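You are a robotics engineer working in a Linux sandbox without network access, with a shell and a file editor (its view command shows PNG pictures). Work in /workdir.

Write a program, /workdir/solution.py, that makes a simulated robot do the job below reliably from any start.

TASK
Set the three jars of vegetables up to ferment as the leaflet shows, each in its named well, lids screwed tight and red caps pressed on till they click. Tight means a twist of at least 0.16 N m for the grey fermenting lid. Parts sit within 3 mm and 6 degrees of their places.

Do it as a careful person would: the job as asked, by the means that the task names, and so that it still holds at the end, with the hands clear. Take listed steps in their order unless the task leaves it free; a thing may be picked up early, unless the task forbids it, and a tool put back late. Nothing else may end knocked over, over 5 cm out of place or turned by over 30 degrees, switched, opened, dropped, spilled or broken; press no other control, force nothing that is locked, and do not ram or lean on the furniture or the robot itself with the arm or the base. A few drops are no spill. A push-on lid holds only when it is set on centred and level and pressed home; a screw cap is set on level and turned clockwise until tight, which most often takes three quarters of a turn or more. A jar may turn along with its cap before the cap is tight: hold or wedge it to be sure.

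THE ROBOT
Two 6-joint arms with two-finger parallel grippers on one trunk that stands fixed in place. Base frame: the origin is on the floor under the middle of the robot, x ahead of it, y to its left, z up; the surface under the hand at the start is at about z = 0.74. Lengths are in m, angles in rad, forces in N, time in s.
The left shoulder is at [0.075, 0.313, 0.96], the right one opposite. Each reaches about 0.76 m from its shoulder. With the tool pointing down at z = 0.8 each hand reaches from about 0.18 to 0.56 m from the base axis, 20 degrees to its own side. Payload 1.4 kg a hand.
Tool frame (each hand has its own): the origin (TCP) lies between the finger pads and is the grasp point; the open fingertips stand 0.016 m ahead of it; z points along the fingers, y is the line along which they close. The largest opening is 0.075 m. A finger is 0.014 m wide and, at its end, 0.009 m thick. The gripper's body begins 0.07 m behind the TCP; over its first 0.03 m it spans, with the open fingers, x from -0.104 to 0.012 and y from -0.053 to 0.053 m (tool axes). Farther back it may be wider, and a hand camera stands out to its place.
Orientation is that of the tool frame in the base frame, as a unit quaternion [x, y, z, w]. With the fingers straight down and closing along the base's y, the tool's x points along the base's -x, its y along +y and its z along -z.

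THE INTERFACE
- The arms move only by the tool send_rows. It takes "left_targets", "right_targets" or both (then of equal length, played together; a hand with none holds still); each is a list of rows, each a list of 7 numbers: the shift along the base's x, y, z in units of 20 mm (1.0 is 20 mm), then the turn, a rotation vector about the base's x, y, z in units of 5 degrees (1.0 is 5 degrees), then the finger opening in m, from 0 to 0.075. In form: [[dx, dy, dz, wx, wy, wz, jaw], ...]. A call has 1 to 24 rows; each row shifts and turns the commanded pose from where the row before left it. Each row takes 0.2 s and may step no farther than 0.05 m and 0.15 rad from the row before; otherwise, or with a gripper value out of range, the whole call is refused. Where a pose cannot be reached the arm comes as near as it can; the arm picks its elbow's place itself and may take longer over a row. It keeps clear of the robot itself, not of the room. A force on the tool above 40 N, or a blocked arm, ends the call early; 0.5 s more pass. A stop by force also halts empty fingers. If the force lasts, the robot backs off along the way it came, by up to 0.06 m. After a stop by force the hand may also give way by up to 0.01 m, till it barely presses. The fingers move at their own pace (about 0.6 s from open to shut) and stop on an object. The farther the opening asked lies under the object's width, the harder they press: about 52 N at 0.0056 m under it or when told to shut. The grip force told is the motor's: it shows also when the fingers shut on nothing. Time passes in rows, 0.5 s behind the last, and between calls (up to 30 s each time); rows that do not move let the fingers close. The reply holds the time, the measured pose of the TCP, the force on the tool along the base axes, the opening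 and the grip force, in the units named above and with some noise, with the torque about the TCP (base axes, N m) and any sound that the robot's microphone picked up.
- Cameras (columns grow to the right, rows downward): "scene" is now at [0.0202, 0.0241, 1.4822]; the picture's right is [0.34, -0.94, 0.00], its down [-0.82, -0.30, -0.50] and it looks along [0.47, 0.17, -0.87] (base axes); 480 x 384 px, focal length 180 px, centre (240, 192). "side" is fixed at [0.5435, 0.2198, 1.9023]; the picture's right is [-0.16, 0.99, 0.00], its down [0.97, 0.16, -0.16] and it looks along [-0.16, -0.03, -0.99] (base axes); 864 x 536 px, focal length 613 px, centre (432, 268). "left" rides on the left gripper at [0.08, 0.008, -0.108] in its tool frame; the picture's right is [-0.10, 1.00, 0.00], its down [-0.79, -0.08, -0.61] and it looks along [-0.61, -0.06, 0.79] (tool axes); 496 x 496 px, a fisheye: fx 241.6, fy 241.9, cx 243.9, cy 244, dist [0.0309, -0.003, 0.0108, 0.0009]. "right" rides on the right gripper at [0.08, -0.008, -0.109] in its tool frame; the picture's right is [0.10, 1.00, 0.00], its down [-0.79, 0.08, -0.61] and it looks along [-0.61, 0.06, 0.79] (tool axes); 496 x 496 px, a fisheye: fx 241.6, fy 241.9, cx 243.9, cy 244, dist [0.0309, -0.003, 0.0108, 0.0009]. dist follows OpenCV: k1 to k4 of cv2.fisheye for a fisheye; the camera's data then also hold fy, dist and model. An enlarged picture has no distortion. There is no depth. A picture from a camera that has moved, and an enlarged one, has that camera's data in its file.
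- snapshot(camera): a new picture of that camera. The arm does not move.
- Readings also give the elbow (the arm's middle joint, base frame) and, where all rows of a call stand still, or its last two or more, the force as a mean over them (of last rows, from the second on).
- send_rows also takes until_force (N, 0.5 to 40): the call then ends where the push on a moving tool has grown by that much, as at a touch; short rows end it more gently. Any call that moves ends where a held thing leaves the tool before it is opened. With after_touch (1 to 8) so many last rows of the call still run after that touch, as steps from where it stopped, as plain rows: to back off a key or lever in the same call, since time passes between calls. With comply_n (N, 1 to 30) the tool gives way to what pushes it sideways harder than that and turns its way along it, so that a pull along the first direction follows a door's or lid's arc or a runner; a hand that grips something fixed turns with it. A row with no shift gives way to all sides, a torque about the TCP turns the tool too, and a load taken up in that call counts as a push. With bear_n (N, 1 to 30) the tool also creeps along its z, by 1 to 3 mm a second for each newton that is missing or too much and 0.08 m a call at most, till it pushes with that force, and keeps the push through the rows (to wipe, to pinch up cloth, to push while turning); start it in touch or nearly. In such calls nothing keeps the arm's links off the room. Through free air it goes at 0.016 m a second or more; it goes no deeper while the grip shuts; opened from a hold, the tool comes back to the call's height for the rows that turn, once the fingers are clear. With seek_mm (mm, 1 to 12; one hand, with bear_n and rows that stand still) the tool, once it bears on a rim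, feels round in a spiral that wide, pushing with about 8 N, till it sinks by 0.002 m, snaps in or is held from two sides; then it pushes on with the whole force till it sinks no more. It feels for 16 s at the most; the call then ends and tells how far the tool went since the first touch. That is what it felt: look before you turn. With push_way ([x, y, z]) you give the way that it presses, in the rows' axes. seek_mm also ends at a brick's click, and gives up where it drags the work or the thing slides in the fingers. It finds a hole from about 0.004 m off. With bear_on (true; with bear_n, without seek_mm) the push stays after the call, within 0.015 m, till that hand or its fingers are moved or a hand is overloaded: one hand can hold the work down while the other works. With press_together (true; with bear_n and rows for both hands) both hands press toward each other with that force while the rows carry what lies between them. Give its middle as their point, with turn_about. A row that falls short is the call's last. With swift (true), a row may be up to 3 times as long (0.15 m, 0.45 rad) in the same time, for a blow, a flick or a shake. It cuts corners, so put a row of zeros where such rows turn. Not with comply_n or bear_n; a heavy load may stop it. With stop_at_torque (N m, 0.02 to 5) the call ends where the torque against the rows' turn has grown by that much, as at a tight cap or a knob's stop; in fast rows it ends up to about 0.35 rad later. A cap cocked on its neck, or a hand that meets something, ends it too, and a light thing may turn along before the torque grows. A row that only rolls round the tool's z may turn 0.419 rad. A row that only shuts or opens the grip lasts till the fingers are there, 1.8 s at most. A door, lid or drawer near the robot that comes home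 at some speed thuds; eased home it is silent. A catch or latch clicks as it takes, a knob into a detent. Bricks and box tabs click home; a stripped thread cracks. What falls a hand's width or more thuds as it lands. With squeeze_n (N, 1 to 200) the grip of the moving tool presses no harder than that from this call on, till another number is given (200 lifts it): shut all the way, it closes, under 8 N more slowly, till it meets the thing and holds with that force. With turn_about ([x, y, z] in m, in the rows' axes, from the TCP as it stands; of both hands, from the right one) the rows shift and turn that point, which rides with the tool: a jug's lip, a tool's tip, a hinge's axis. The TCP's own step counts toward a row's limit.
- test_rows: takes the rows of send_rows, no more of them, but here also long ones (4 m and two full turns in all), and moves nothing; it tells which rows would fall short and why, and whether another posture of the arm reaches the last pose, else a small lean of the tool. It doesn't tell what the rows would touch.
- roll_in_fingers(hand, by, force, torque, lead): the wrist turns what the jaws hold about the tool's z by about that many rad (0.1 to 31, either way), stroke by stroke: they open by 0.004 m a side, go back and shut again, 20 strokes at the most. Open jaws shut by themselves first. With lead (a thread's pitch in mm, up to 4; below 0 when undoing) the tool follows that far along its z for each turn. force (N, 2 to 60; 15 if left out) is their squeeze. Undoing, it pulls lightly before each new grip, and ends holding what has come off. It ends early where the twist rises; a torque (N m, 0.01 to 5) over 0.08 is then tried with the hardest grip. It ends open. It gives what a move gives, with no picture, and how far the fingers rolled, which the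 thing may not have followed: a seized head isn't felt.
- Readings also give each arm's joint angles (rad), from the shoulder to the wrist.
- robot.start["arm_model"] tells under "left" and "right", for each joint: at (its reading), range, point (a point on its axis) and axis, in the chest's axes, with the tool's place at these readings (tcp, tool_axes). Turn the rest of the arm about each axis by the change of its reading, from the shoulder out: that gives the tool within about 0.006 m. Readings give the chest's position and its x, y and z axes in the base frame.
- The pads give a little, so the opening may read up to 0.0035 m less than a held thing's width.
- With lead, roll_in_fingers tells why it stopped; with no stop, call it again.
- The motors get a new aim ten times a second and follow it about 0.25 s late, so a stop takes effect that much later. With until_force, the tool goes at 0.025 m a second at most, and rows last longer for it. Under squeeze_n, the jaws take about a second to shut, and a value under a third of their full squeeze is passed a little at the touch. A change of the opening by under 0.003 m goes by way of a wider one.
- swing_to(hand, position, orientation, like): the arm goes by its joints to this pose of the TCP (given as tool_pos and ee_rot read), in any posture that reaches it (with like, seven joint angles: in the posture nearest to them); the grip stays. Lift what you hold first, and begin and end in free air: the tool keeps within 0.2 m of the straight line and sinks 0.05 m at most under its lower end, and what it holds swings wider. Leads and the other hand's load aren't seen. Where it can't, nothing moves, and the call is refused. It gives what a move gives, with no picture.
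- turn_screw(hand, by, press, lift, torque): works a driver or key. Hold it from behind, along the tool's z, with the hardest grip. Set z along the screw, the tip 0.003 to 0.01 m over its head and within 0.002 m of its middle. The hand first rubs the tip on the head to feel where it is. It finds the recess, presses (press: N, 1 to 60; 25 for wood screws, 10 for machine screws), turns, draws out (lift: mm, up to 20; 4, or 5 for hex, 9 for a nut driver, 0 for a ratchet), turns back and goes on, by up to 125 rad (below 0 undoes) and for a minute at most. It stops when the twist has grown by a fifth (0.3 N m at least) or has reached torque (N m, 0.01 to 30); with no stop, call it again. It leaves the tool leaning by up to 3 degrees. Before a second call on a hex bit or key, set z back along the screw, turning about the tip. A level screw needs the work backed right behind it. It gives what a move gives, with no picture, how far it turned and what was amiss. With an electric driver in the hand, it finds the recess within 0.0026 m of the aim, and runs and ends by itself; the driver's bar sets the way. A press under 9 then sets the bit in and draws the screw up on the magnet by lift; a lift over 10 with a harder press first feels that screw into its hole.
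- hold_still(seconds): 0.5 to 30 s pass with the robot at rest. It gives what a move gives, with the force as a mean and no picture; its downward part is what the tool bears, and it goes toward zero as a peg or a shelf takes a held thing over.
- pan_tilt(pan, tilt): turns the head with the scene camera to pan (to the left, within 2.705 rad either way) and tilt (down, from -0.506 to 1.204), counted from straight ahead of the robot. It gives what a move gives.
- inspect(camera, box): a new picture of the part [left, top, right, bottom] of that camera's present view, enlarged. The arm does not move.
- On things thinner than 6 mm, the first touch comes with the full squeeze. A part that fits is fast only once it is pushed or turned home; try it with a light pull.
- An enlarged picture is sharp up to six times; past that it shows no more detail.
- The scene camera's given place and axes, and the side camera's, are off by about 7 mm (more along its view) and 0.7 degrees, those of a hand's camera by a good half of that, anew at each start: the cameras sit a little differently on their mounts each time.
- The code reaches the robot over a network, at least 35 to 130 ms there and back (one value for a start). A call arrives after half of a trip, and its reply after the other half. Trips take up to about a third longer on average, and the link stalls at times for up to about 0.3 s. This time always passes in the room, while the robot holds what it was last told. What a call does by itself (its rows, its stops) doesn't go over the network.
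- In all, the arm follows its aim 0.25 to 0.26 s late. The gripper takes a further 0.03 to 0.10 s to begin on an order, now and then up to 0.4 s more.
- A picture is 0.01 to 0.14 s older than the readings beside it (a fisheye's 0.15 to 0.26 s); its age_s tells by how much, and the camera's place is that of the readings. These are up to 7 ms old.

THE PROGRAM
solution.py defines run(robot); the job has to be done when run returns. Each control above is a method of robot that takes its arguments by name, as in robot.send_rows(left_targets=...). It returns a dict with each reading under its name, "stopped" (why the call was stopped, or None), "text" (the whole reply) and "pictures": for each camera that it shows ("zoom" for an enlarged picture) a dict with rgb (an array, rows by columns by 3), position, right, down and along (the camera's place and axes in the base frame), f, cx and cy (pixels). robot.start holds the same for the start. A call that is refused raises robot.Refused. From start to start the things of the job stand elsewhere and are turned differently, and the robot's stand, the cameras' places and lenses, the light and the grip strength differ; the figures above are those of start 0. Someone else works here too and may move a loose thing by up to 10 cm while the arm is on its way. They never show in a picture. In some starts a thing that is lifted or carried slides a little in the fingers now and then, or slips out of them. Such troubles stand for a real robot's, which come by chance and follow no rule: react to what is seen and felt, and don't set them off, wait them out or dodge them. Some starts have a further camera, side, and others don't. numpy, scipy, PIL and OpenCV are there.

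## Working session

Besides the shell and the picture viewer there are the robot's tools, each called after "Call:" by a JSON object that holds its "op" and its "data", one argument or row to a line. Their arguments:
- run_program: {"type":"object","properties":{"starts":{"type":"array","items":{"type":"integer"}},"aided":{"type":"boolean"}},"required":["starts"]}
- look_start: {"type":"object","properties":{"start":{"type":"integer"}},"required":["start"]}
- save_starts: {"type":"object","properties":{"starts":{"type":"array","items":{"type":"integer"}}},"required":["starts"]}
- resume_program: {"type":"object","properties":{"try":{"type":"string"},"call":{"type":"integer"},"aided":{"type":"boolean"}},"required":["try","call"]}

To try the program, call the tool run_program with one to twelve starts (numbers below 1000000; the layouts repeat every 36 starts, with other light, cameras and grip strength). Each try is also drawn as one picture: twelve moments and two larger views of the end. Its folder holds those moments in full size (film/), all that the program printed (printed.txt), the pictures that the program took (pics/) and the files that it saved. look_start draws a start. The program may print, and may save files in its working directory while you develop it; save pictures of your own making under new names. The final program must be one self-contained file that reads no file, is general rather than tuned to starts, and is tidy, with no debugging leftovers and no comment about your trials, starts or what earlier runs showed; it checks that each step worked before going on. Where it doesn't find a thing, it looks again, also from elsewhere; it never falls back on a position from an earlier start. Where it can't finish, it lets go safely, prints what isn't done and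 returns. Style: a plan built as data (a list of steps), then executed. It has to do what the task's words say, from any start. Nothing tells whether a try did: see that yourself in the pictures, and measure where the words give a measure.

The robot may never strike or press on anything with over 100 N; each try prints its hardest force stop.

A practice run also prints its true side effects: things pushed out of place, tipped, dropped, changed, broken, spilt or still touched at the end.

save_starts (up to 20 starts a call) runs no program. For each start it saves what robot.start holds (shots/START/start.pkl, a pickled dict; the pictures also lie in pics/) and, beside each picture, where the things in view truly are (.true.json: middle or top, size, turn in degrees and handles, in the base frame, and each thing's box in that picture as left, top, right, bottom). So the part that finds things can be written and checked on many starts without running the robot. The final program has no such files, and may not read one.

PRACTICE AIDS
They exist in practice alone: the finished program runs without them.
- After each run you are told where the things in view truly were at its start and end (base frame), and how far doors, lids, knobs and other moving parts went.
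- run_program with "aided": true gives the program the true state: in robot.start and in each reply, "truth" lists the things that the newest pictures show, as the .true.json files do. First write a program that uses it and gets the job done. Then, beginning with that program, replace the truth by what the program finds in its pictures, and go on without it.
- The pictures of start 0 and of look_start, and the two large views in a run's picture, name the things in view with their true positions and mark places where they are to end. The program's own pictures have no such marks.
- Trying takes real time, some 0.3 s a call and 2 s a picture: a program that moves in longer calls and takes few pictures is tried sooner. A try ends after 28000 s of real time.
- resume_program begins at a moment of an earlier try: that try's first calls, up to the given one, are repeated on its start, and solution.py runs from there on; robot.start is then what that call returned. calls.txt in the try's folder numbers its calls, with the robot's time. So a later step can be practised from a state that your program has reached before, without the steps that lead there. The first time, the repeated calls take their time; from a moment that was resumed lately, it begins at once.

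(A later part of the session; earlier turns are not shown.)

```bash
cd /workdir/dev; cat src/10_shapes.py; cat harness.py
```

```text
# ---------------------------------------------------------------------------- shapes

@dataclass
class Lathe:
    """A surface of revolution: (radius, height) in mm from the bottom up."""
    profile: tuple
    solid: bool = True
    rings: tuple = ()     # corners whose whole circle shows
    hidden: tuple = ()    # corners whose circle does not show
    faint: bool = False   # shows only in close pictures or from the side


@dataclass
class Shape:
    height: float
    lathes: tuple = ()
    prism: tuple = ()     # length along y and the cross-section's corners (x, z), in mm
    bodies: tuple = ()    # cylinders (radius, bottom, top) in mm that fill the thing out
    dye: tuple = ()       # points in mm that show its colour


def ring(radius, height, count=12):
    return tuple((radius * np.cos(a), radius * np.sin(a), height) for a in np.arange(count) * 2 * np.pi / count)


def block(length, width, height):
    return length, ((-width / 2, 0), (width / 2, 0), (width / 2, height), (-width / 2, height))


SHAPES = {
    "jar": Shape(0.105, (Lathe(((26.3, 2.8), (26.3, 70.6)), rings=(1,)), Lathe(((25.6, 103.9),), False, (0,)),
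                         Lathe(((22.85, 103.9),), False, (0,)), Lathe(((29.1, 25), (29.1, 84)), False, (), (0, 1), True)),
                 bodies=((29, 0, 105),), dye=ring(17, 66)),
    "weight": Shape(0.0293, (Lathe(((20.55, 0.3), (20.55, 8.7), (19.4, 11.3))),
                             Lathe(((6.85, 11.3), (6.85, 27.7), (4.9, 29.3)), hidden=(0,))),
                    bodies=((20.6, 0, 11), (7, 11, 29.3)), dye=ring(15, 6)),
    "lid": Shape(0.0278, (Lathe(((29.7, 0), (29.7, 15.2))), Lathe(((11, 15.5), (11, 26.7), (10.1, 27.8))),
                          Lathe(((6.2, 27.8),), False, (0,))), bodies=((30, 0, 15.5), (11, 15.5, 28)), dye=ring(25, 8)),
    "airlock": Shape(0.068, (Lathe(((17, 18.5), (17, 68)), False, (1,)), Lathe(((15.1, 68),), False, (0,)),
                             Lathe(((15.1, 18.9),), False, (0,)), Lathe(((3.95, 19.4), (3.95, 50.5), (2.6, 51.8))),
                             Lathe(((2.3, 0), (4, 5), (4, 15)), False, (), (1, 2), True)),
                     bodies=((4, 0, 18), (17, 18, 68))),
    "float": Shape(0.03, (Lathe(((10.4, 0), (10.4, 29), (9.3, 29.9))), Lathe(((8.8, 0),), False, (0,))),
                   bodies=((10.5, 0, 30),), dye=ring(6, 18)),
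    "cap": Shape(0.012, (Lathe(((20.4, 0), (20.4, 11.4), (19.3, 12))),), bodies=((20.5, 0, 12),), dye=ring(14, 7)),
    "well": Shape(0.0177, (Lathe(((30.4, 17.7),), False, (0,)),)),
    "stand": Shape(0.028, prism=block(300, 92, 27.7),
                   dye=tuple(itertools.product((-34, 34), (-138, -50, 50, 138), (27.7,)))),
    "rack": Shape(0.017, prism=block(200, 50, 17), dye=tuple(itertools.product((-15, 15), (-88, -30, 30, 88), (17,)))),
    "leaflet": Shape(0.265, prism=(420, ((0, 0), (120, 0), (144, 265))),
                     dye=tuple((144 * up, y, 265 * up) for up in (0.05, 0.3, 0.58, 0.85) for y in (-195, -75, 75, 195))),
}
WELL_FLOOR, WELL_PITCH = 0.010, 0.1
VEGETABLES = ("kraut", "beet", "carrot")
# Colours against the table's: log red/green, log blue/green and log brightness.
COLOURS = {
    "kraut": (0.05, -0.6, 0.12), "beet": (0.68, 0.08, -0.9), "carrot": (0.66, -0.76, -0.25),
    "weight": (0.34, -0.3, -0.44), "lid": (0.07, -0.04, -0.62), "float": (0.28, -1.16, 0.15),
    "cap": (1.16, -0.2, -0.8), "stand": (0.43, -0.51, -0.12), "rack": (0.14, -0.2, 0.36), "leaflet": (0.15, -0.2, 0.25),
}


def lathe_outline(lathe, eye, step):
    """Points and tangents of a lathe's outline as seen from eye."""
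    profile = np.array(lathe.profile, float) * MM
    facing, away = np.arctan2(eye[1], eye[0]), max(np.hypot(eye[0], eye[1]), 1e-6)
    rises = np.diff(profile, axis=0)
    grazing = np.arccos(np.clip((profile[:-1, 0] + rises[:, 0] * (eye[2] - profile[:-1, 1]) / rises[:, 1]) / away, -1, 1))
    seen = [np.pi * (eye[2] < profile[0, 1]), *grazing, np.pi * (eye[2] > profile[-1, 1])]
    for corner, (radius, height) in enumerate(profile):
        low, high = sorted(seen[corner:corner + 2])
        low *= corner not in lathe.rings
        count = int((high - low) * radius / min(step, radius / 4) + 0.5) * (corner not in lathe.hidden)
        arc = low + (high - low) * (np.arange(count) + 0.5) / max(count, 1)
        arc = facing + np.r_[arc, -arc]
        yield np.c_[radius * np.cos(arc), radius * np.sin(arc), height + 0 * arc, -np.sin(arc), np.cos(arc), 0 * arc]
    for start, rise, angle in zip(profile, rises, grazing):
        count = int(norm(rise) / step) * (0 < angle < np.pi)
        line = start + rise * (np.arange(count)[:, None] + 0.5) / max(count, 1)
        for way in (facing - angle, facing + angle):
            plane = np.array([[np.cos(way), np.sin(way), 0], [0, 0, 1]])
            yield np.c_[line @ plane, np.tile(unit(rise) @ plane, (count, 1))]


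def line_outline(start, end, step):
    count = max(int(norm(end - start) / step), 1)
    points = start + (end - start) * (np.arange(count)[:, None] + 0.5) / count
    return np.c_[points, np.tile(unit(end - start), (count, 1))]


def prism_faces(prism):
    """Outward normals and offsets of a prism's faces: the long ones, then the two ends."""
    section = np.insert(np.array(prism[1], float) * MM, 1, 0, axis=1)
    normals = unit(np.cross([0, 1, 0], np.roll(section, -1, 0) - section))
    offsets = np.r_[(normals * section).sum(1), [prism[0] * MM / 2] * 2]
    return section, np.r_[normals, [[0, -1, 0], [0, 1, 0]]], offsets


def prism_outline(prism, eye, step):
    section, normals, offsets = prism_faces(prism)
    shows = normals @ eye > offsets
    ends = normals[-2:] * offsets[-1]
    for face, (corner, following) in enumerate(zip(section, np.roll(section, -1, 0))):
        if shows[face] or shows[(face - 1) % len(section)]:
            yield line_outline(corner + ends[0], corner + ends[1], step)
        for end, end_shows in zip(ends, shows[-2:]):
            if shows[face] or end_shows:
                yield line_outline(corner + end, following + end, step)


def behind_cylinder(points, eye, radius, bottom, top):
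    ray = eye - points
    a = (ray[:, :2] ** 2).sum(1) + 1e-12
    b = (points[:, :2] * ray[:, :2]).sum(1)
    square = b * b - a * ((points[:, :2] ** 2).sum(1) - radius ** 2)
    root = np.sqrt(np.maximum(square, 0))
    cuts = (np.array([[bottom], [top]]) - points[:, 2]) / (ray[:, 2] + 1e-12)
    enter = np.maximum(np.maximum((-b - root) / a, cuts.min(0)), 0)
    return (square > 0) & (enter < np.minimum(np.minimum((root - b) / a, cuts.max(0)), 1))


def behind_prism(points, eye, prism):
    _, normals, offsets = prism_faces(prism)
    rate = (eye - points) @ normals.T + 1e-12
    cuts = (offsets - points @ normals.T) / rate
    return np.where(rate < 0, cuts, 0).max(1).clip(0) < np.where(rate > 0, cuts, 1).min(1).clip(None, 1)


def outline(shape, eye, step):
    """Rows of point and tangent on all edges that a shape shows to eye, in its own frame."""
    if shape.prism:
        return np.concatenate(list(prism_outline(shape.prism, eye, 3 * step)))
    parts, plain = [], step < 1.8 * MM or eye[2] < 0.5 * norm(eye[:2])
    for lathe in (lathe for lathe in shape.lathes if plain or not lathe.faint):
        rows = np.concatenate(list(lathe_outline(lathe, eye, step)))
        for other in shape.lathes:
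            if other.solid and other is not lathe:
                (radius, bottom), top = other.profile[0], other.profile[-1][1]
                rows = rows[~behind_cylinder(rows[:, :3], eye, (radius - 0.3) * MM, (bottom + 0.3) * MM, (top - 0.3) * MM)]
        parts.append(rows)
    return np.concatenate(parts)


def hidden_by(shape, points, eye):
    """Which points a shape hides from eye, all in its frame."""
    points = points + 1.5 * MM * unit(eye - points)
    if shape.prism:
        return behind_prism(points, eye, shape.prism)
    hidden = np.zeros(len(points), bool)
    for lathe in shape.lathes:
        if lathe.solid:
            (radius, bottom), top = lathe.profile[0], lathe.profile[-1][1]
            hidden |= behind_cylinder(points, eye, (radius + 0.7) * MM, bottom * MM, (top + 0.7) * MM)
    return hidden


def fallen_stances(kind, count=24):
    """Poses of a part that lies on its side over the origin, turned all round; none if it is too squat to fall."""
    shape = SHAPES[kind]
    lying = pose([-shape.height / 2, 0, shape.bodies[-1][0] * MM], turn([0, np.pi / 2, 0]))
    return list(spin(np.arange(count) * 2 * np.pi / count) @ lying) if kind in ("airlock", "float") else []


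def hull_of(shape):
    """Corners of a hull round a shape."""
    if shape.prism:
        return np.array([(x, y, z) for x, z in shape.prism[1] for y in (-shape.prism[0] / 2, shape.prism[0] / 2)]) * MM
    return np.array([point for radius, *heights in shape.bodies for z in heights for point in ring(radius, z)]).reshape(-1, 3) * MM


def shape_distance(shape, points):
    """Signed distance from points in a shape's frame to it."""
    if shape.prism:
        _, normals, offsets = prism_faces(shape.prism)
        over = points @ normals.T - offsets
        return np.where(over.max(-1) > 0, norm(over.clip(0), axis=-1), over.max(-1))
    radial, height = np.hypot(points[..., 0], points[..., 1]), points[..., 2]
    nearest = np.full(radial.shape, np.inf)
    for radius, bottom, top in np.array(shape.bodies).reshape(-1, 3) * MM:
        out, over = radial - radius, np.maximum(bottom - height, height - top)
        nearest = np.minimum(nearest, np.hypot(out.clip(0), over.clip(0)) + np.maximum(out, over).clip(None, 0))
    return nearest


# The gripper in its tool frame, in mm; a finger's y counts from its inner face.
FINGER_EDGES = (((6, 0, 16), (-6, 0, 16), (-30, 0.8, -10.4)), ((6, 3, 16), (6, 7.65, -10.6), (6, 12.8, -23)))
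FINGER_HULL = ((7, -1, 17), (-7, -1, 17), (7, 4.5, 17), (-32, -1, -10), (-106, -1, -48), (8, -1, -60),
               (7, 11, -10), (8, 33, -42), (8, 33, -60))
PALM_HULL = tuple(itertools.product((-105, 14), (-62, 62), (-50, -125)))


def on_finger(corners, opening, way):
    return (np.array(corners) * MM + [0, opening / 2, 0]) * [1, way, 1]


def finger_outline(opening):
    lines = [on_finger(edge, opening, way) for edge in FINGER_EDGES for way in (-1, 1)]
    return np.concatenate([line_outline(start, end, 0.7 * MM)[1:-1] for line in lines for start, end in zip(line, line[1:])])




# ======================= dev harness
import os,sys,time,traceback,pickle
np.set_printoptions(precision=4,suppress=True,linewidth=170)
LOG=sys.stdout;DATA=None;T0=time.time();WRITE_OV=True
def log(*a): LOG.write(' '.join(map(str,a))+'\n')
def f1(v,k=1e3): return '['+' '.join('%.1f'%(x*k) for x in np.ravel(v))+']'
def canvas(v,scale=1,gamma=1): return cv2.resize((255*(v.image[:,:,::-1]/255)**gamma).astype(np.uint8),None,fx=scale,fy=scale,interpolation=cv2.INTER_CUBIC)
def dots(im,px,scale=1,col=(0,255,0),r=.8):
    for x,y in (px+.5)*scale-.5:
        if abs(x)<5000 and abs(y)<5000: cv2.circle(im,(int(x*16),int(y*16)),int(16*r),col,-1,cv2.LINE_AA,4)
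    return im
class Counter:
    def __init__(s,robot,n=0): s.robot=robot;s.start=robot.start;s.Refused=robot.Refused;s.n=n;s.truth={};s.last=None
    def __getattr__(s,n):
        if n.startswith('__'): raise AttributeError(n)
        def f(**k):
            r=getattr(s.robot,n)(**k);s.n+=1;s.last=r
            if r.get('truth') and r.get('pictures'): s.truth=r['truth']
            if DATA:
                d=dict(r);d['pictures']={c:{a:b for a,b in p.items() if a!='rgb'} for c,p in r.get('pictures',{}).items()}
                pickle.dump((s.n,n,k,d),DATA);DATA.flush()
            for line in r.get('text','').split('\n'):
                if any(w in line.lower() for w in('sound','click','thud','crack','heard','stopped','short','reach','left the')): log('   TEXT',s.n,line[:300])
            return r
        return f
OWN={}
class Pick(pickle.Pickler):
    def persistent_id(s,o):
        if isinstance(o,Counter): return 'robot'
        if isinstance(o,type) and o.__module__==Counter.__module__ and o.__name__ in globals(): return 'cls '+o.__name__
    def reducer_override(s,o):
        if isinstance(o,View): return (object.__new__,(View,),{k:v for k,v in o.__dict__.items() if k in('focal','centre','fisheye','told','size')})
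        if type(o).__module__==Counter.__module__ and isinstance(o,Exception): return (type(o),(str(o),))
        return NotImplemented
def dump(o,f): Pick(open(f,'wb')).dump(o)
def undump(f,robot):
    u=pickle.Unpickler(open(f,'rb'));u.persistent_load=lambda i:robot if i=='robot' else globals()[i[4:]];return u.load()
def overlay(S,look,scale=1,only=None):
    im=canvas(look.view,scale,.8);m=cv2.resize(look.view.open,None,fx=scale,fy=scale)<128;im[m]=im[m]*.75;P=S.placed()
    for t,F in P:
        if (only and t not in only) or t.kind in('rack','leaflet') and only: continue
        r=S.visible_outline(look,t.shape,F,[e for e in P if e[0] is not t])[0]
        if len(r): dots(im,look.view.project(look.local(carry(F,r[::2,:3]))),scale,r=.6)
    return im
def wrap(cls,name):
    def deco(f):
        old=getattr(cls,name);setattr(cls,name,lambda s,*a,**k:f(old,s,*a,**k))
    return deco
NOTE=[]
@wrap(Sight,'absorb')
def _(old,s,look,seen,slopes,fit,*a):
    NOTE.append(fit);return old(s,look,seen,slopes,fit,*a)
def true_of(s,t):
    c=[x for x in (s.robot.truth or []) if x['name'].split()[-1]==t.kind and norm(np.array(x['centre'])-t.middle)<.03]
    return min(c,key=lambda x:norm(np.array(x['centre'])-t.middle)) if c else None
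@wrap(Sight,'observe')
def _(old,s,look,things):
    out=[];m=s.measure
    def meas(look,t,placed):
        NOTE.clear();v=m(look,t,placed)
        if v is not None:
            e=f'{t.kind[:3]}:'+('MISS' if not v else '%.2f'%NOTE[-1].share)
            if v and (len(things)<5 or norm(NOTE[-1].twist[:3])>.003): e+=f1(t.frame[:3,:3]@NOTE[-1].twist[:3])
            out.append(e)
        elif len(things)<5: out.append(f'{t.kind[:3]}:none')
        return v
    s.measure=meas
    try: v=old(s,look,things)
    finally: del s.measure
    tr=''
    if len(things)<5:
        for t in things:
            x=t.is_known() and true_of(s,t)
            if x: tr+=f" {t.kind[:3]}{'*' if t.in_hand() else ''}-true{f1(t.middle-x['centre'])} lean {lean(t.frame)/DEG:.1f}/{x['tilt']}"
    log(f'  look {s.robot.n}',' '.join(out),tr)
    if WRITE_OV: cv2.imwrite(f'ov/{s.robot.n:04d}.jpg',overlay(s,look,1,things if len(things)<5 else None))
    return v
@wrap(Sight,'lose')
def _(old,s,t):
    if t.known: log('  LOSE',t.kind,f1(t.middle))
    return old(s,t)
@wrap(Sight,'adopt')
def _(old,s,look,t):
    old(s,look,t);x=true_of(s,t);log('  FOUND',t.kind,f1(t.middle),'lean %.0f'%(lean(t.frame)/DEG),f1(t.frame[:3,2],1),'share %.2f'%NOTE[-1].share,x and f1(t.middle-x['centre']))
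@wrap(Sight,'survey')
def _(old,s):
    old(s);log('  SURVEY missing',[t.kind for t in s.things if not t.known])
@wrap(Arm,'drive')
def _(old,s,path,free=True,press=0.):
    try: old(s,path,free,press)
    finally:
        T=chain(s.side,np.array([path[-1],s.joints]))[2];r=s.reply;h=''
        if s.held and not free:
            x=tru_(s.robot,s.held);h=f' foot {s.held.frame[2,3]*1e3:.1f} true {x}'
            if s.held.kind=='lid': h+=' jar %s'%(tru_(s.robot,s.held,'jar',.08),)
        log(f"  drv {s.robot.n} {s.side[0]} n{len(path)} at{f1(s.frame[:3,3])} miss{f1((T[1]-T[0])[:3,3])} F{f1(r[s.side+'_wrist_force'],1)} Tz {s.felt()[1][2]:.2f} w {s.opening*1e3:.1f}",'' if free else f'p{np.max(press):.0f}',h)
def tru_(robot,thing,kind=None,d=.03):
    c=[x for x in (robot.last or {}).get('truth') or [] if x['name'].split()[-1]==(kind or thing.kind) and norm(np.array(x['centre'])-thing.middle)<d]
    c.sort(key=lambda x:norm(np.array(x['centre'])-thing.middle))
    return c and ' '.join('%.0f'%v for v in (*np.array(c[0]['centre'])*1e3,c[0]['yaw'],c[0]['tilt']))
@wrap(Arm,'grip')
def _(old,s,*a,**k):
    p=s.frame;r=old(s,*a,**k);log(f"  grip {s.robot.n} {a} -> {s.opening*1e3:.1f} f {s.reply[s.side+'_finger_force']} moved{f1((s.frame-p)[:3,3])}");return r
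@wrap(Worker,'pick')
def _(old,s,m):
    z=m.grasp[:3,2];log(f'PICK {m.thing.kind} {m.arm.side} at{f1(m.thing.middle)} cost {m.cost:.2f} tilt {np.arccos(-z[2])/DEG:.0f} short {m.part.short} place {m.place is not None and (f1(m.place[:3,3]),f1(m.place[:3,2],1))}');return old(s,m)
@wrap(Worker,'attempt')
def _(old,s,step):
    if DATA: dump((s,PLAN),f'ck_{s.robot.n:04d}.pkl')
    log(f"STEP {step} {'(recover)' if s.trouble else ''} try {step.tries} call {s.robot.n} cpu {time.process_time():.0f} wall {time.time()-T0:.0f}")
    return old(s,step)
for _n in('fit','recover','look_round','make_room'):
    @wrap(Worker,_n)
    def _(old,s,*a):
        try: return old(s,*a)
        except Exception as e:
            log('TROUBLE',repr(e),'at',[f'{f.name}:{f.lineno}' for f in traceback.extract_tb(e.__traceback__) if f.name not in('_','<lambda>')])
            if not isinstance(e,Trouble): log(traceback.format_exc())
            raise
def report(W):
    S=W.sight
    for v in VEGETABLES:
        o=[]
        for k in PARTS:
            t=W.sitting(k,v)
            if t:
                x,b=true_of(S,t),true_of(S,t.parent);r=inverse(t.parent.frame)@t.frame
                o.append(f"{k} est{f1(r[:3,3]-PARTS[k].seat*UP)}"+(f" true{f1(np.array(x['centre'])-b['centre'])} t{x['tilt']}" if x and b else ''))
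        log('END',v,' | '.join(o))
def run(robot):
    global LOG,DATA,PLAN
    LOG=open('log.txt','w',buffering=1);DATA=open('replies.pkl','wb');os.makedirs('ov',exist_ok=True)
    d=dict(robot.start);pickle.dump(d,open('start.pkl','wb'))
    import builtins;globals()['print']=lambda *a,**k:log('PRINT',*a)
    PLAN,worker=make_plan(),Worker(Counter(robot))
    PLAN=PLAN_FILTER(PLAN)
    try:
        HOOK(worker)
        while step:=worker.next_step(PLAN):
            worker.attempt(step)
            if time.time()-T0>WALL_LIMIT: log('WALL LIMIT');break
        worker.finish()
    except BaseException: log(traceback.format_exc());builtins.print('CRASH')
    dump((worker,PLAN),f'ck_{worker.robot.n:04d}.pkl');report(worker)
    undone=[str(step) for step in PLAN if step.kind and not worker.is_done(step)]
    log('UNDONE',undone,'calls',worker.robot.n,f'cpu {time.process_time():.0f} wall {time.time()-T0:.0f}');builtins.print('undone',len(undone))
PLAN_FILTER=lambda p:p
HOOK=lambda w:None
WALL_LIMIT=6000
```

```bash
cd /workdir/dev; cat src/60_planner.py
```

```text
# ---------------------------------------------------------------------------- planning

# Balls (x, y, z, radius) in mm that fill out a finger, and the rest of the hand with its camera.
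FINGER_BALLS = ((3, 3.5, 12.5, 3.5), (-3, 3.5, 12.5, 3.5), (2.5, 4, 3, 4), (-6, 4, 3, 4), (-14, 4, 3, 4), (2, 4.5, -9, 4.5),
                (-11, 4.5, -9, 4.5), (-24, 4.5, -9, 4.5), (0, 7, -22, 7), (-19, 7, -22, 7), (-39, 6, -22, 6), (-3, 10, -36, 10),
                (-25, 10, -36, 10), (-47, 9, -36, 9), (-68, 7, -36, 7), (-7, 15, -52, 15), (-35, 15, -52, 15),
                (-64, 14, -54, 14), (-93, 12, -56, 12))
HAND_BALLS = (*((x, y, -74, 18) for x in (-88, -60, -32, -5) for y in (-38, -13, 13, 38)), (-44, 0, -110, 31), (-44, 0, -140, 31),
              (-44, 0, -175, 36), (5, 0, -122, 14), (30, 0, -122, 12), (55, 0, -122, 12), (83, 0, -123, 18))


def room_from_robot(side, points):
    """Distance from points to the shelf that carries the arms and to the foot of this arm."""
    x, y, z = np.moveaxis(points, -1, 0)
    shelf = np.stack([x - 0.172, abs(y) - 0.44, abs(z - 0.849) - 0.019], -1)
    foot = np.stack([np.hypot(x - ARM_FOOT[side][0], y - ARM_FOOT[side][1]) - 0.068, abs(z - 0.96) - 0.1], -1)
    return np.minimum(*(norm(over.clip(0), axis=-1) + over.max(-1).clip(None, 0) for over in (shelf, foot)))


@dataclass(frozen=True)
class Part:
    """How one kind of part is held and where it goes; heights are in the frame of what it goes onto."""
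    kind: str
    onto: str
    width: float       # between the fingers
    grasp: float       # height of the grasp point on the part
    mouth: float       # where its foot first meets what it goes onto
    release: float     # where its foot is when it is pressed or let go
    seat: float        # where its foot ends up
    leeway: float      # how freely the hand may lean while it fits the part
    press: float       # force that seats it; none if it is let go just over its place
    wider: float       # how far the fingers open to let it go
    play: tuple        # how closely it then sits: across and up in mm, tilt in degrees
    short: float = 0   # how far the grasp point stays short of the part's axis

    @property
    def opening(self):
        return min(self.width + 0.02, WIDE_OPEN)

    @property
    def hover(self):
        """How far over its grasp the open hand is clear of the part."""
        return max(SHAPES[self.kind].height - self.grasp, 0.016) + 0.024

    def held_at(self, heading, tilt):
        """The tool's pose in the frame of the part that it holds."""
        return spin(heading) @ pose([-self.short, 0, self.grasp], pointing(0.0, tilt)) @ pose(-GRASP_POINT)


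PARTS = {part.kind: part for part in (
    Part("jar", "well", 0.0573, 0.074, 0.0177, 0.0, 0.0, 40 * DEG, 4.0, 0.015, (1.2, 0.3, 0.2)),
    Part("weight", "jar", 0.0137, 0.025, 0.105, 0.076, 0.072, 20 * DEG, 0.0, 0.005, (1.0, 1.0, 1.0)),
    Part("lid", "jar", 0.0594, 0.009, 0.105, 0.095, 0.092, 15 * DEG, 8.0, 0.015, (0.4, 1.0, 0.4)),
    Part("airlock", "lid", 0.0338, 0.054, 0.028, 0.015, 0.013, 18 * DEG, 15.0, 0.015, (0.5, 1.5, 1.0)),
    Part("float", "airlock", 0.021, 0.026, 0.068, 0.050, 0.025, 30 * DEG, 0.0, 0.008, (1.5, 1.0, 1.0)),
    Part("cap", "airlock", 0.0408, 0.0085, 0.068, 0.061, 0.059, 20 * DEG, 20.0, 0.015, (0.5, 1.5, 1.0)))}
# At the end of its reach, the arm takes a part high up and with the very tips, just to bring it nearer.
FAR_GRIPS = {kind: replace(PARTS[kind], short=0.005, **grip) for kind, grip in (
    ("jar", {"grasp": 0.078}), ("weight", {}), ("lid", {"width": 0.022, "grasp": 0.024}),
    ("airlock", {"grasp": 0.062}), ("float", {}), ("cap", {}))}
THREAD_PITCH, TURN_STEP = 0.003, 0.09
TIGHT_TWIST = 0.3      # as read, with the wrist's own friction in it
WEDGING_PRESS = 30.0   # keeps a jar from turning with its lid
TILTS = np.arange(-60, 81, 5) * DEG
FAR_TILTS = np.arange(40, 81, 1.5) * DEG
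FALLEN_TILTS = np.r_[-150:-29:6, 30:151:6] * DEG
BEST_TILT = 14 * DEG


def tilt_and_heading(tool):
    """What pointing() would need to give these tool axes."""
    return np.arctan2(-tool[2, 0], -tool[2, 2]), np.arctan2(-tool[0, 1], tool[1, 1])


@dataclass
class Move:
    """One carrying of a part: by which arm, held how, and to which pose on the table, if not home."""
    cost: float
    arm: Arm
    thing: Thing
    part: Part
    grasp: np.ndarray
    place: np.ndarray = None


class Planner:
    """Chooses grasps and ways that reach and keep clear of all that is known."""

    FAR = 0.06

    def __init__(self, sight):
        self.sight, self.grudges = sight, []

    def obstacles(self, *but):
        return [(thing.shape, frame) for thing, frame in self.sight.placed()
                if thing not in but and thing.kind != "well" and not thing.in_hand()]

    def obstacles_later(self, thing):
        """What will stand in the way when it is a thing's turn."""
        kinds = list(PARTS)[:list(PARTS).index(thing.kind) + 1]
        obstacles = self.obstacles(thing, *(other for kind in kinds[:-1] for other in self.sight.all(kind)))
        for well in self.sight.all("well"):
            frames = {"well": well.frame}
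            for kind in kinds:
                frames[kind] = raised(frames[PARTS[kind].onto], PARTS[kind].seat)
                obstacles.append((SHAPES[kind], frames[kind]))
        return obstacles

    def gaps(self, arm, joints, opening, obstacles, load=None):
        """The least room round hand, arm and load at each of these joints."""
        links, tool = arm.links_at(joints)
        fingers, hand = np.array(FINGER_BALLS), np.array(HAND_BALLS) * MM
        load = np.zeros((0, 3)) if load is None else load
        centres = np.r_[on_finger(fingers[:, :3], opening, 1), on_finger(fingers[:, :3], opening, -1), hand[:, :3], load]
        _, axes, told_tool = chain(arm.side, joints)
        from_robot = room_from_robot(arm.side, carry(told_tool, centres))
        motor = links[:, 4] + 0.06 * axes[:, 4]
        forearm = np.linspace(links[:, 3], links[:, 2], 7, axis=1)
        centres = np.concatenate([carry(tool, centres), motor[:, None], forearm], 1)
        radii = np.r_[np.tile(fingers[:, 3] * MM, 2), hand[:, 3], np.zeros(len(load)), np.full(8, 0.037)]
        at_tips = np.r_[np.tile(fingers[:, 2] > 0, 2), np.zeros(len(radii) - 2 * len(fingers))]
        far_edge = self.sight.table[np.argsort(self.sight.table[:, 0])[2:]]
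        wall = np.interp(centres[..., 1], *far_edge[np.argsort(far_edge[:, 1])].T[::-1]) + 0.01 - centres[..., 0]
        room = (np.minimum(centres[..., 2] - TABLE_Z + 0.008 * at_tips, wall) - radii).clip(None, self.FAR)
        room[:, :-8] = np.minimum(room[:, :-8], from_robot - radii[:-8])
        for shape, frame in obstacles:
            hull = carry(frame, hull_of(shape))
            low, high = hull.min(0) - self.FAR, hull.max(0) + self.FAR
            near = (centres[..., 2] < high[2]) & (abs(centres[..., 0] - (low[0] + high[0]) / 2) < (high[0] - low[0]) / 2) \
                & (abs(centres[..., 1] - (low[1] + high[1]) / 2) < (high[1] - low[1]) / 2)
            distance = shape_distance(shape, carry(inverse(frame), centres[near])) - radii[np.nonzero(near)[1]]
            room[near] = np.minimum(room[near], distance)
        return room.min(1)

    def costs(self, arm, tools, heights, opening, obstacles, fold=0.0, press=0.0):
        """What it costs to have the tool at these poses and these heights over them; inf where it can't.

        An arm whose elbow folds by less than fold is unsteady.
        """
        joints = arm.joints_for(raised(tools[..., None, :, :], heights))
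        room = joint_room(joints).min(-1)
        cost = 6 * (0.15 - room).clip(0) + 0.12 * abs(joints[..., 0, 4:]).sum(-1)
        cost += 10 * (fold + FOREARM_BEND - joints[..., 0, 2]).clip(0) ** 2
        if press:
            cost += 6 * (0.03 - joint_room(joints[..., 0, :] + arm.straining(joints[..., 0, :], press))).clip(0)
        for side, tool in self.grudges:
            apart = norm((tools - tool)[..., :3, :] * [[1.3, 1.3, 1.3, 30], [1.3, 1.3, 1.3, 30], [1.3, 1.3, 1.3, 0]], axis=(-2, -1))
            cost += 2.0 * np.exp(-apart ** 2) * (side == arm.side)
        cost[room < 0] = np.inf
        able = np.isfinite(cost)
        if able.any():
            gap = self.gaps(arm, joints[able].reshape(-1, 6), opening, obstacles).reshape(-1, len(heights)).min(1)
            cost[able] += np.where(gap > 1.5 * MM, 1.5 * (1 - gap / 0.012).clip(0) ** 2, np.inf)
        return cost

    def headings(self, arm, frame):
        """Headings round a part, in its frame, from which the fingers close level."""
        if lean(frame) > 1:
            return np.arctan2(frame[2, 1], frame[2, 0]) + np.array([0, np.pi])
        away = frame[:3, :3].T @ (frame[:3, 3] - ARM_FOOT[arm.side])
        return np.arctan2(away[1], away[0]) + np.radians([0, 7, -7, *range(15, 136, 15), *range(-15, -136, -15)])

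    def grasps(self, arm, thing, frame, part=None, tilts=None, obstacles=None):
        """For each tilt, the cost and the grasp that are best to take a thing from this pose or leave it there."""
        part = part or PARTS[thing.kind]
        tilts = tilts if tilts is not None else FAR_TILTS if part.short else TILTS
        grasps = part.held_at(self.headings(arm, frame)[None], tilts[:, None])
        heights = np.linspace(0, part.hover, 3)
        cost = self.costs(arm, frame @ grasps, heights, part.opening, obstacles or self.obstacles(thing), 0.65)
        best = np.arange(len(tilts)), cost.argmin(1)
        leans = np.arcsin(np.clip(-(frame @ grasps[best])[:, 2, 0], -1, 1))
        return cost[best] + ((leans - BEST_TILT) / (70 * DEG)) ** 2, grasps[best]

    def fittings(self, arm, thing, base, tilts=TILTS):
        """For each tilt, the cost and the grasp that are best to fit a part onto its base."""
        part = PARTS[thing.kind]
        grasps = part.held_at(self.headings(arm, base.frame)[None], tilts[:, None])
        low = max(part.release, part.mouth - part.grasp + 0.014)
        heights = np.array([low, (low + part.mouth) / 2 + 0.012, part.mouth + 0.025])
        opening = min(part.width + 0.012, WIDE_OPEN)
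        cost = self.costs(arm, base.frame @ grasps, heights, opening, self.obstacles(thing), 1.0, part.press)
        best = np.arange(len(tilts)), cost.argmin(1)
        return cost[best] + ((tilts - BEST_TILT) / part.leeway) ** 2, grasps[best]

    def ease(self, arm, joints, lid):
        """How far a hand on a lid is from a joint's end, a stretched elbow or a neighbour; it is steady above zero."""
        room = np.minimum(joint_room(joints), joint_room(joints + arm.straining(joints, WEDGING_PRESS)) + 0.03)
        gaps = self.gaps(arm, joints, WIDE_OPEN, self.obstacles(lid))
        return np.min([3 * (room - 0.08), joints[:, 2] - FOREARM_BEND - 0.65, 100 * (gaps - 0.003)], 0)

    def stroke(self, arm, lid):
        """The grasp from which the hand can turn a lid the farthest clockwise, and the least ease on that way."""
        away = lid.frame[:3, 3] - ARM_FOOT[arm.side]
        headings = np.arctan2(away[1], away[0]) - span(100 * DEG, 10 * DEG)
        tilts = np.radians([8, 14, 20, 26, 32, 38, 44])
        grasps = PARTS["lid"].held_at(headings[None], tilts[:, None])
        ease = self.ease(arm, arm.joints_for(pose(lid.frame[:3, 3]) @ grasps).reshape(-1, 6), lid).reshape(len(tilts), -1)
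        level = min(max(ease[:, first:first + 7].min(1).max() for first in range(len(headings) - 6)), 0.0)
        if level < -0.35:
            raise Trouble("there is no room to turn the lid")
        widths = np.stack([(ease[:, first:] >= level).cumprod(1).sum(1) for first in range(len(headings))], 1)
        merit = widths * (1 - abs(tilts[:, None] - BEST_TILT))
        return grasps.reshape(-1, 4, 4)[merit.argmax()], level

    def free_spots(self, thing, taker, giver, obstacles, tilt=0.0):
        """Free spots of the table, those first that the taker and the giver, leaning so, reach most easily."""
        spots = self.sight.table_points(0.015, 0.05)
        away = [(spots - ARM_FOOT[arm.side]) * [1, 1, 0] for arm in (taker, giver)]
        before = spots - 0.15 * unit(away[1]) + (0.08 * np.cos(tilt) - 0.03) * UP
        room, camera_room = np.min([shape_distance(shape, carry(inverse(frame), np.r_[spots + 0.01 * UP, before]))
                                    for shape, frame in obstacles], 0).reshape(2, -1)
        room -= thing.shape.bodies[-1][0] * MM
        cost = 25 * (0.07 - room).clip(0) + 6 * (abs(norm(away[0], axis=1) - 0.41) - 0.07).clip(0)
        cost += 3 * (abs(norm(away[1], axis=1) - 0.4 - 0.15 * tilt) - 0.08).clip(0)
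        cost += 60 * (0.035 - camera_room).clip(0) * (tilt > 0.7)
        cost += 10 * (0.28 - spots[:, 0]).clip(0) + 0.5 * norm(spots - thing.middle, axis=1)
        chosen = []
        for index in np.argsort(cost):
            if room[index] > 0.022 and len(chosen) < 8 and all(norm(spots[index] - spot) > 0.05 for spot in chosen):
                chosen.append(spots[index])
        return chosen

    def relays(self, giver, thing, part, picks, taker, onward=0.0, later=()):
        """Moves that take a thing, with these costs and grasps, to spots where the taker can get it."""
        tilt = tilt_and_heading(picks[1][picks[0].argmin()])[0]
        for spot in self.free_spots(thing, taker, giver, self.obstacles(thing) + list(later), tilt):
            again = (self.grasps(taker, thing, pose(spot), obstacles=later)[0] + onward).min()
            there = picks[0] + self.grasps(giver, thing, pose(spot), part)[0]
            yield Move(there.min() + again, giver, thing, part, picks[1][there.argmin()], pose(spot))

    def turnings(self, arm, thing):
        """Moves that lay a fallen part down anew with its foot away from the arm, as is best to stand it up."""
        costs, grasps = self.grasps(arm, thing, thing.frame, tilts=FALLEN_TILTS)
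        spots = self.free_spots(thing, arm, arm, self.obstacles(thing))[:3] if np.isfinite(costs.min()) else []
        for spot, stance in itertools.product(spots, fallen_stances(thing.kind, 12)):
            there = costs + self.grasps(arm, thing, pose(spot) @ stance, tilts=FALLEN_TILTS)[0]
            askew = np.arccos(np.clip(stance[:3, 2] @ unit((ARM_FOOT[arm.side] - spot) * [1, 1, 0]), -1, 1))
            yield Move(6 + there.min() + 3 * askew, arm, thing, PARTS[thing.kind], grasps[there.argmin()], pose(spot) @ stance)

    def best_move(self, things, base):
        """The easiest next move toward having one of these like things on the base."""
        arms, part = list(self.sight.arms.values()), PARTS[things[0].kind]
        fits = {arm: self.fittings(arm, things[0], base) for arm in arms}
        taker = min(arms, key=lambda arm: fits[arm][0].min())
        if things[0].parent is base:
            cost, grasps = fits[taker]
            return Move(cost.min(), taker, things[0], part, grasps[cost.argmin()])
        moves, picks = [], {}
        for thing, arm in itertools.product(things, arms):
            cost, grasps = picks[arm, thing, part] = self.grasps(arm, thing, thing.frame)
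            both = cost + fits[arm][0]
            moves.append(Move(both.min(), arm, thing, part, grasps[both.argmin()]))
            if cost.min() > 2.0 and lean(thing.frame) < 1:
                cost, grasps = self.grasps(arm, thing, thing.frame, FAR_GRIPS[part.kind])
                picks[arm, thing, FAR_GRIPS[part.kind]] = cost + 0.7, grasps
        onward = fits[taker][0] + 1.0 + 0.6 * (part.kind == "airlock")
        for way, pick in sorted(picks.items(), key=lambda entry: entry[1][0].min()):
            if pick[0].min() + onward.min() < min(move.cost for move in moves):
                moves += self.relays(*way, pick, taker, onward)
        for thing, arm in itertools.product(things, arms):
            if lean(thing.frame) > 1 and min(move.cost for move in moves) > 6:
                moves += self.turnings(arm, thing)
        return min(moves, key=lambda move: move.cost)

    def way_out(self, thing):
        """A move that takes a thing from where the growing stacks would hem it in, if it needs one."""
        arms, later = list(self.sight.arms.values()), self.obstacles_later(thing)
        places = pose(0.009 * np.array(ring(1, 0, 4))) @ thing.frame
        hemmed, place = max(((min(self.grasps(arm, thing, place, obstacles=later)[0].min() for arm in arms), place)
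                             for place in places), key=lambda entry: entry[0])
        if hemmed < 1.6 or min(self.grasps(arm, thing, place)[0].min() for arm in arms) + 0.8 >= hemmed:
            return None
        moves = [move for arm in arms for picks in [self.grasps(arm, thing, thing.frame)] if picks[0].min() < hemmed - 0.8
                 for move in self.relays(arm, thing, PARTS[thing.kind], picks, self.sight.arms["left"], later=later)]
        return min((move for move in moves if move.cost < hemmed), key=lambda move: move.cost, default=None)

    def viewpoint(self, point):
        """An arm and a pose of its tool from which the hand's camera looks down on a point of the table."""
        best = np.inf, None, None
        for arm in self.sight.arms.values():
            tilts = np.radians([15, 25, 5, 35, 45, -5, -15])
            tools = pose(point, pointing(self.headings(arm, pose(point))[None], tilts[:, None])) @ pose(-0.2 * UP)
            cost = self.costs(arm, tools, np.array([-0.02, 0.0]), WIDE_OPEN, self.obstacles(), 0.5) + abs(tilts[:, None] - BEST_TILT)
            best = min(best, (cost.min(), arm, tools.reshape(-1, 4, 4)[cost.argmin()]), key=lambda choice: choice[0])
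        return best[1:]

    def route(self, arm, goal, tolerance=0.016):
        """Corners of a way to these joints that keeps clear, rising and drawing in as needed."""
        obstacles, opening, load = self.obstacles(), max(arm.opening, arm.jaw), None
        if arm.held:
            load = carry(inverse(arm.frame) @ arm.held.frame, hull_of(arm.held.shape))
        ends = np.array([arm.joints, goal])
        end_gaps = self.gaps(arm, ends, opening, obstacles, load)
        end_tools = arm.links_at(ends)[1]
        wanted = 0.022 + (0.0 if arm.side in self.sight.aimed else 0.03)

        def lack(start, end):
            joints = np.linspace(start, end, int(abs(end - start).max() / 0.035) + 3)
            tools = arm.links_at(joints)[1]
            gone = norm(tools[:, None, :3, 3] - end_tools[:, :3, 3], axis=2)
            need = np.minimum((end_gaps - 0.002 + 0.2 * gone).min(1), wanted)
            spill = 0.0
            if arm.held and arm.held.kind == "jar":
                spill = 0.1 * (lean(tools @ inverse(arm.frame) @ arm.held.frame).max() - 0.2)
            return max((need - self.gaps(arm, joints, opening, obstacles, load)).max(), spill, 0.0)

        def lifts(end, tool):
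            inward = unit((ARM_FOOT[arm.side] - tool[:3, 3]) * [1, 1, 0])
            steps = grid([0.03, 0.06, 0.1, 0.14, 0.19], [0, 0.05, 0.1, 0.17]) @ np.array([UP, inward])
            joints = arm.joints_for(pose(steps) @ tool)
            able = joint_room(joints) > 0.02
            return [(0.0, 0.0, end)] + [(lack(end, lift), norm(step), lift) for lift, step in zip(joints[able], steps[able])]

        pairs = itertools.product(*(lifts(end, tool) for end, tool in zip(ends, end_tools)))
        best = np.inf, None
        for up, down in sorted(pairs, key=lambda pair: 50 * max(pair[0][0], pair[1][0]) + pair[0][1] + pair[1][1]):
            if max(up[0], down[0]) < best[0]:
                best = min(best, (max(up[0], down[0], lack(up[2], down[2])), [up[2], down[2], goal]), key=lambda way: way[0])
            if best[0] < 0.001:
                break
        if best[0] > tolerance:
            raise Hindered(f"the {arm.side} arm finds no clear way")
        return best[1]
```

```bash
cd /workdir/dev; cat src/20_view.py | sed -n 1,160p; ls /workdir/runs | tail -8; grep -n "FOUND float.*lean 9" /workdir/runs/025*/log.txt | head -20
```

```text
# ---------------------------------------------------------------------------- pictures

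def sample(image, pixels):
    """An image's values at pixels (..., 2), which may lie between and outside its own."""
    flat = pixels.reshape(-1, 2).astype(np.float32)
    padded = np.pad(flat, ((0, -len(flat) % 1024 + 1024 * (len(flat) == 0)), (0, 0))).reshape(-1, 1024, 2)
    values = cv2.remap(image, padded, None, cv2.INTER_LINEAR, borderMode=cv2.BORDER_REPLICATE)
    return values.reshape((-1,) + image.shape[2:])[:len(flat)].reshape(pixels.shape[:-1] + image.shape[2:])


class View:
    """One picture with its lens; points are given in the camera's frame."""

    def __init__(self, picture):
        self.focal = np.array([picture["f"], picture.get("fy", picture["f"])], float)
        self.centre = np.array([picture["cx"], picture["cy"]], float) - 0.5
        self.fisheye = picture["dist"] if picture.get("model") == "fisheye" else None
        axes = np.array([picture["right"], picture["down"], picture["along"]], float).T
        self.told = pose(picture["position"], turn(rotvec_of(axes)))
        self.image = cv2.GaussianBlur(np.asarray(picture["rgb"], np.float32), (0, 0), 0.7)
        self.size = np.array(self.image.shape[1::-1])
        self.open = np.zeros(self.image.shape[:2], np.uint8)
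        self.open[4:-4, 4:-4] = 255
        if self.fisheye is not None:
            self.open &= cv2.circle(0 * self.open, tuple(int(c) for c in self.centre), int(1.08 * self.focal[0]), 255, -1)
        light = np.log(self.image + 6)
        self.tone = np.dstack([light[..., 0] - light[..., 1], light[..., 2] - light[..., 1], light[..., 1]])
        across, down = (cv2.Sobel(self.image, -1, *way) / 8 for way in ((1, 0), (0, 1)))
        xx, xy, yy = (across * across).sum(2), (across * down).sum(2), (down * down).sum(2)
        self.grain = max(float(np.percentile(np.sqrt(xx + yy), 25)), 0.5)
        self.lines = np.dstack([xx - yy, 2 * xy]) / (xx + yy + (3 * self.grain) ** 2)[..., None]
        self.blurred = {}

    def project(self, points):
        x, y, z = points[..., 0], points[..., 1], points[..., 2]
        if self.fisheye is None:
            scale = 1 / np.maximum(z, 1e-3)
        else:
            radius = np.sqrt(x * x + y * y) + 1e-12
            angle = np.arctan2(radius, z)
            scale = angle * np.polyval([*self.fisheye[::-1], 1], angle * angle) / radius
        return np.stack([x * scale * self.focal[0] + self.centre[0], y * scale * self.focal[1] + self.centre[1]], -1)

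    def rays(self, pixels):
        """Lines of sight of a picture without distortion."""
        flat = (pixels - self.centre) / self.focal
        return np.concatenate([flat, np.ones(flat.shape[:-1] + (1,))], -1)

    def shows(self, points):
        return (sample(self.open, self.project(points)) > 250) & (points[..., 2] > 0.02)

    def silhouette(self, corners):
        """Mask of what the hull of these corners takes up in the picture."""
        pairs = np.array(list(itertools.combinations(corners, 2)))
        points = np.linspace(pairs[:, 0], pairs[:, 1], 9).reshape(-1, 3)
        pixels = self.project(points[points[:, 2] > 0.01]).clip(-3000, 3000).round().astype(np.int32)
        mask = np.zeros_like(self.open)
        return cv2.fillConvexPoly(mask, cv2.convexHull(pixels), 1) > 0 if len(pixels) else mask > 0

    def only(self, mask):
        """A copy that has no lines outside the mask."""
        rest = copy.copy(self)
        rest.lines, rest.blurred = self.lines * cv2.erode(mask.astype(np.uint8), np.ones((5, 5)))[..., None], {}
        return rest

    def trace(self, frames, rows):
        """Where outline rows fall for these poses in the camera's frame: points, pixels, normals."""
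        points = carry(frames, rows[:, :3])
        pixels = self.project(points)
        x, y = np.moveaxis(self.project(carry(frames, rows[:, :3] + 1e-4 * rows[:, 3:])) - pixels, -1, 0)
        length = np.sqrt(x * x + y * y) + 1e-12
        return points, pixels, np.stack([-y / length, x / length], -1)

    def flow(self, frame, points):
        """How the pixels of a frame's points move with a twist of that frame: (n, 2, 6)."""
        seen = carry(frame, points)
        pixels = self.project(seen)
        shift = np.stack([self.project(seen + 1e-6 * axis) - pixels for axis in frame[:3, :3].T], -1) / 1e-6
        return np.concatenate([shift, np.cross(points[:, None], shift)], -1)

    def support(self, pixels, normals, blur):
        """How well lines of the picture run along these points, from -1 to 1."""
        blur = round(float(blur), 1)
        if blur not in self.blurred:
            self.blurred[blur] = cv2.GaussianBlur(self.lines, (0, 0), blur)
        lines = sample(self.blurred[blur], pixels)
        x, y = normals[..., 0], normals[..., 1]
        return lines[..., 0] * (x * x - y * y) + lines[..., 1] * 2 * x * y

    def edges(self, pixels, normals, reach):
        """Offset along each normal to the likeliest edge near by, and the trust in it."""
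        steps = span(1.5 * reach + 1.5, 0.5)
        aside = normals[:, None, None, ::-1] * [-1, 1] * np.array([-1, 0, 1])[:, None]
        probes = pixels[:, None, None] + steps[:, None, None] * normals[:, None, None] + aside
        strip = sample(self.image, probes)
        slope = norm((strip[:, 2:] - strip[:, :-2]).mean(2), axis=2)
        before, here, after, steps = slope[:, :-2], slope[:, 1:-1], slope[:, 2:], steps[2:-2]
        square = (here ** 2 - 0.7 * ((strip[:, 2:-2, 2] - strip[:, 2:-2, 0]) ** 2).sum(2)).clip(0)
        merit = square ** 0.25 * np.exp(-0.5 * (steps / reach) ** 2) * (here >= before) * (here > after)
        best = np.arange(len(pixels)), merit.argmax(1)
        between = (before - after)[best] / ((before - 2 * here + after)[best] - 1e-9)
        strength = square[best] * (merit[best] > 0)
        return steps[best[1]] + 0.25 * between.clip(-1, 1), strength / (strength + (3 * self.grain) ** 2)


def fit_outline(view, frame, draw, twist, prior, reaches):
    """Twist of a frame that lays its outline on the picture's edges.

    draw(frame) gives the outline's rows. Returns the twist, what the picture alone tells of
    it (an information matrix and vector), the share of the outline that fits, and its points.
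    """
    firmness = np.linalg.inv(prior + 1e-12 * np.eye(6))
    for reach in reaches:
        moved = frame @ nudge(twist)
        rows = draw(moved)
        if len(rows) < 10:
            return twist, np.zeros((6, 6)), np.zeros(6), 0.0, rows[:, :3]
        _, pixels, normals = view.trace(moved, rows)
        offsets, trust = view.edges(pixels, normals, reach)
        slopes = np.einsum("ni,nij->nj", normals, view.flow(moved, rows[:, :3]))
        offsets = offsets + slopes @ twist
        for _ in range(4):
            misses = offsets - slopes @ twist
            weights = trust / (1 + (misses / (0.5 * reach + 0.3)) ** 2) ** 2 / (0.5 * reach + 0.3) ** 2
            information, pull = slopes.T @ (weights[:, None] * slopes), slopes.T @ (weights * offsets)
            twist = np.linalg.solve(information + firmness, pull)
    return twist, information, pull, float((trust * (abs(misses) < 1.1)).mean()), rows[:, :3]


def search_outline(view, frame, rows, prior):
    """The twist, among those that the prior allows, whose outline the picture supports best."""
    rows = rows[::max(len(rows) // 120, 1)]
    flow = view.flow(frame, rows[:, :3]).reshape(-1, 6)
    root = np.linalg.cholesky(prior + 1e-12 * np.eye(6))
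    _, pixels_per_sigma, ways = np.linalg.svd(flow @ root / np.sqrt(len(rows)), full_matrices=False)
    _, pixels, normals = view.trace(frame, rows)
    best, halves = np.zeros(4), 3.5 * pixels_per_sigma[:4]
    ways = root @ ways[:4].T / pixels_per_sigma[:4]
    while halves.max() > 2.5:
        step = 1.5
        while np.prod(2 * np.ceil(halves / step) * (halves > step) + 1) > 5000:
            step *= 1.2
        tries = best + grid(*[span(half * (half > step), step) for half in halves])
        if halves.max() > 20:
            _, moved, turned = view.trace(frame @ nudge(tries @ ways.T), rows)
        else:
            _, pixels, turned = view.trace(frame @ nudge(ways @ best), rows)
            moved = pixels + ((tries - best) @ ways.T @ flow.T).reshape(len(tries), -1, 2)
        score = view.support(moved, turned, 0.6 * step).mean(1)
        best = tries[(score * np.exp(-0.015 * ((tries / pixels_per_sigma[:4]) ** 2).sum(1))).argmax()]
        halves = np.minimum(halves, 1.5 * step)
    return ways @ best


024_start16
024_start5
025_start10
025_start11
025_start13
025_start14
025_start17
025_start5
/workdir/runs/025_start10/log.txt:256:  FOUND float [490.9 -367.2 750.5] lean 90 [-0.0 -1.0 0.0] share 0.82 [16.9 9.8 -4.5]
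/workdir/runs/025_start10/log.txt:277:  FOUND float [497.7 -366.7 750.5] lean 90 [-0.0 -1.0 -0.0] share 0.70 [23.7 10.3 -4.5]
/workdir/runs/025_start10/log.txt:297:  FOUND float [492.4 -366.4 750.5] lean 90 [0.0 -1.0 0.0] share 0.76 [18.4 10.6 -4.5]
/workdir/runs/025_start10/log.txt:328:  FOUND float [541.5 357.9 750.5] lean 90 [-0.6 0.8 0.0] share 0.79 None
/workdir/runs/025_start11/log.txt:242:  FOUND float [385.2 53.9 750.5] lean 90 [0.2 1.0 0.0] share 1.00 [1.2 -0.1 0.5]
/workdir/runs/025_start13/log.txt:231:  FOUND float [341.9 -238.1 750.5] lean 90 [-0.9 -0.4 -0.0] share 1.00 [-12.1 -9.1 -0.5]
/workdir/runs/025_start14/log.txt:233:  FOUND float [324.9 -273.5 750.4] lean 90 [-0.2 1.0 0.0] share 0.99 [-3.1 -0.5 -0.6]
/workdir/runs/025_start5/log.txt:195:  FOUND float [328.3 -160.1 750.5] lean 90 [-0.8 0.7 0.0] share 0.83 [-4.7 -1.1 0.5]
```

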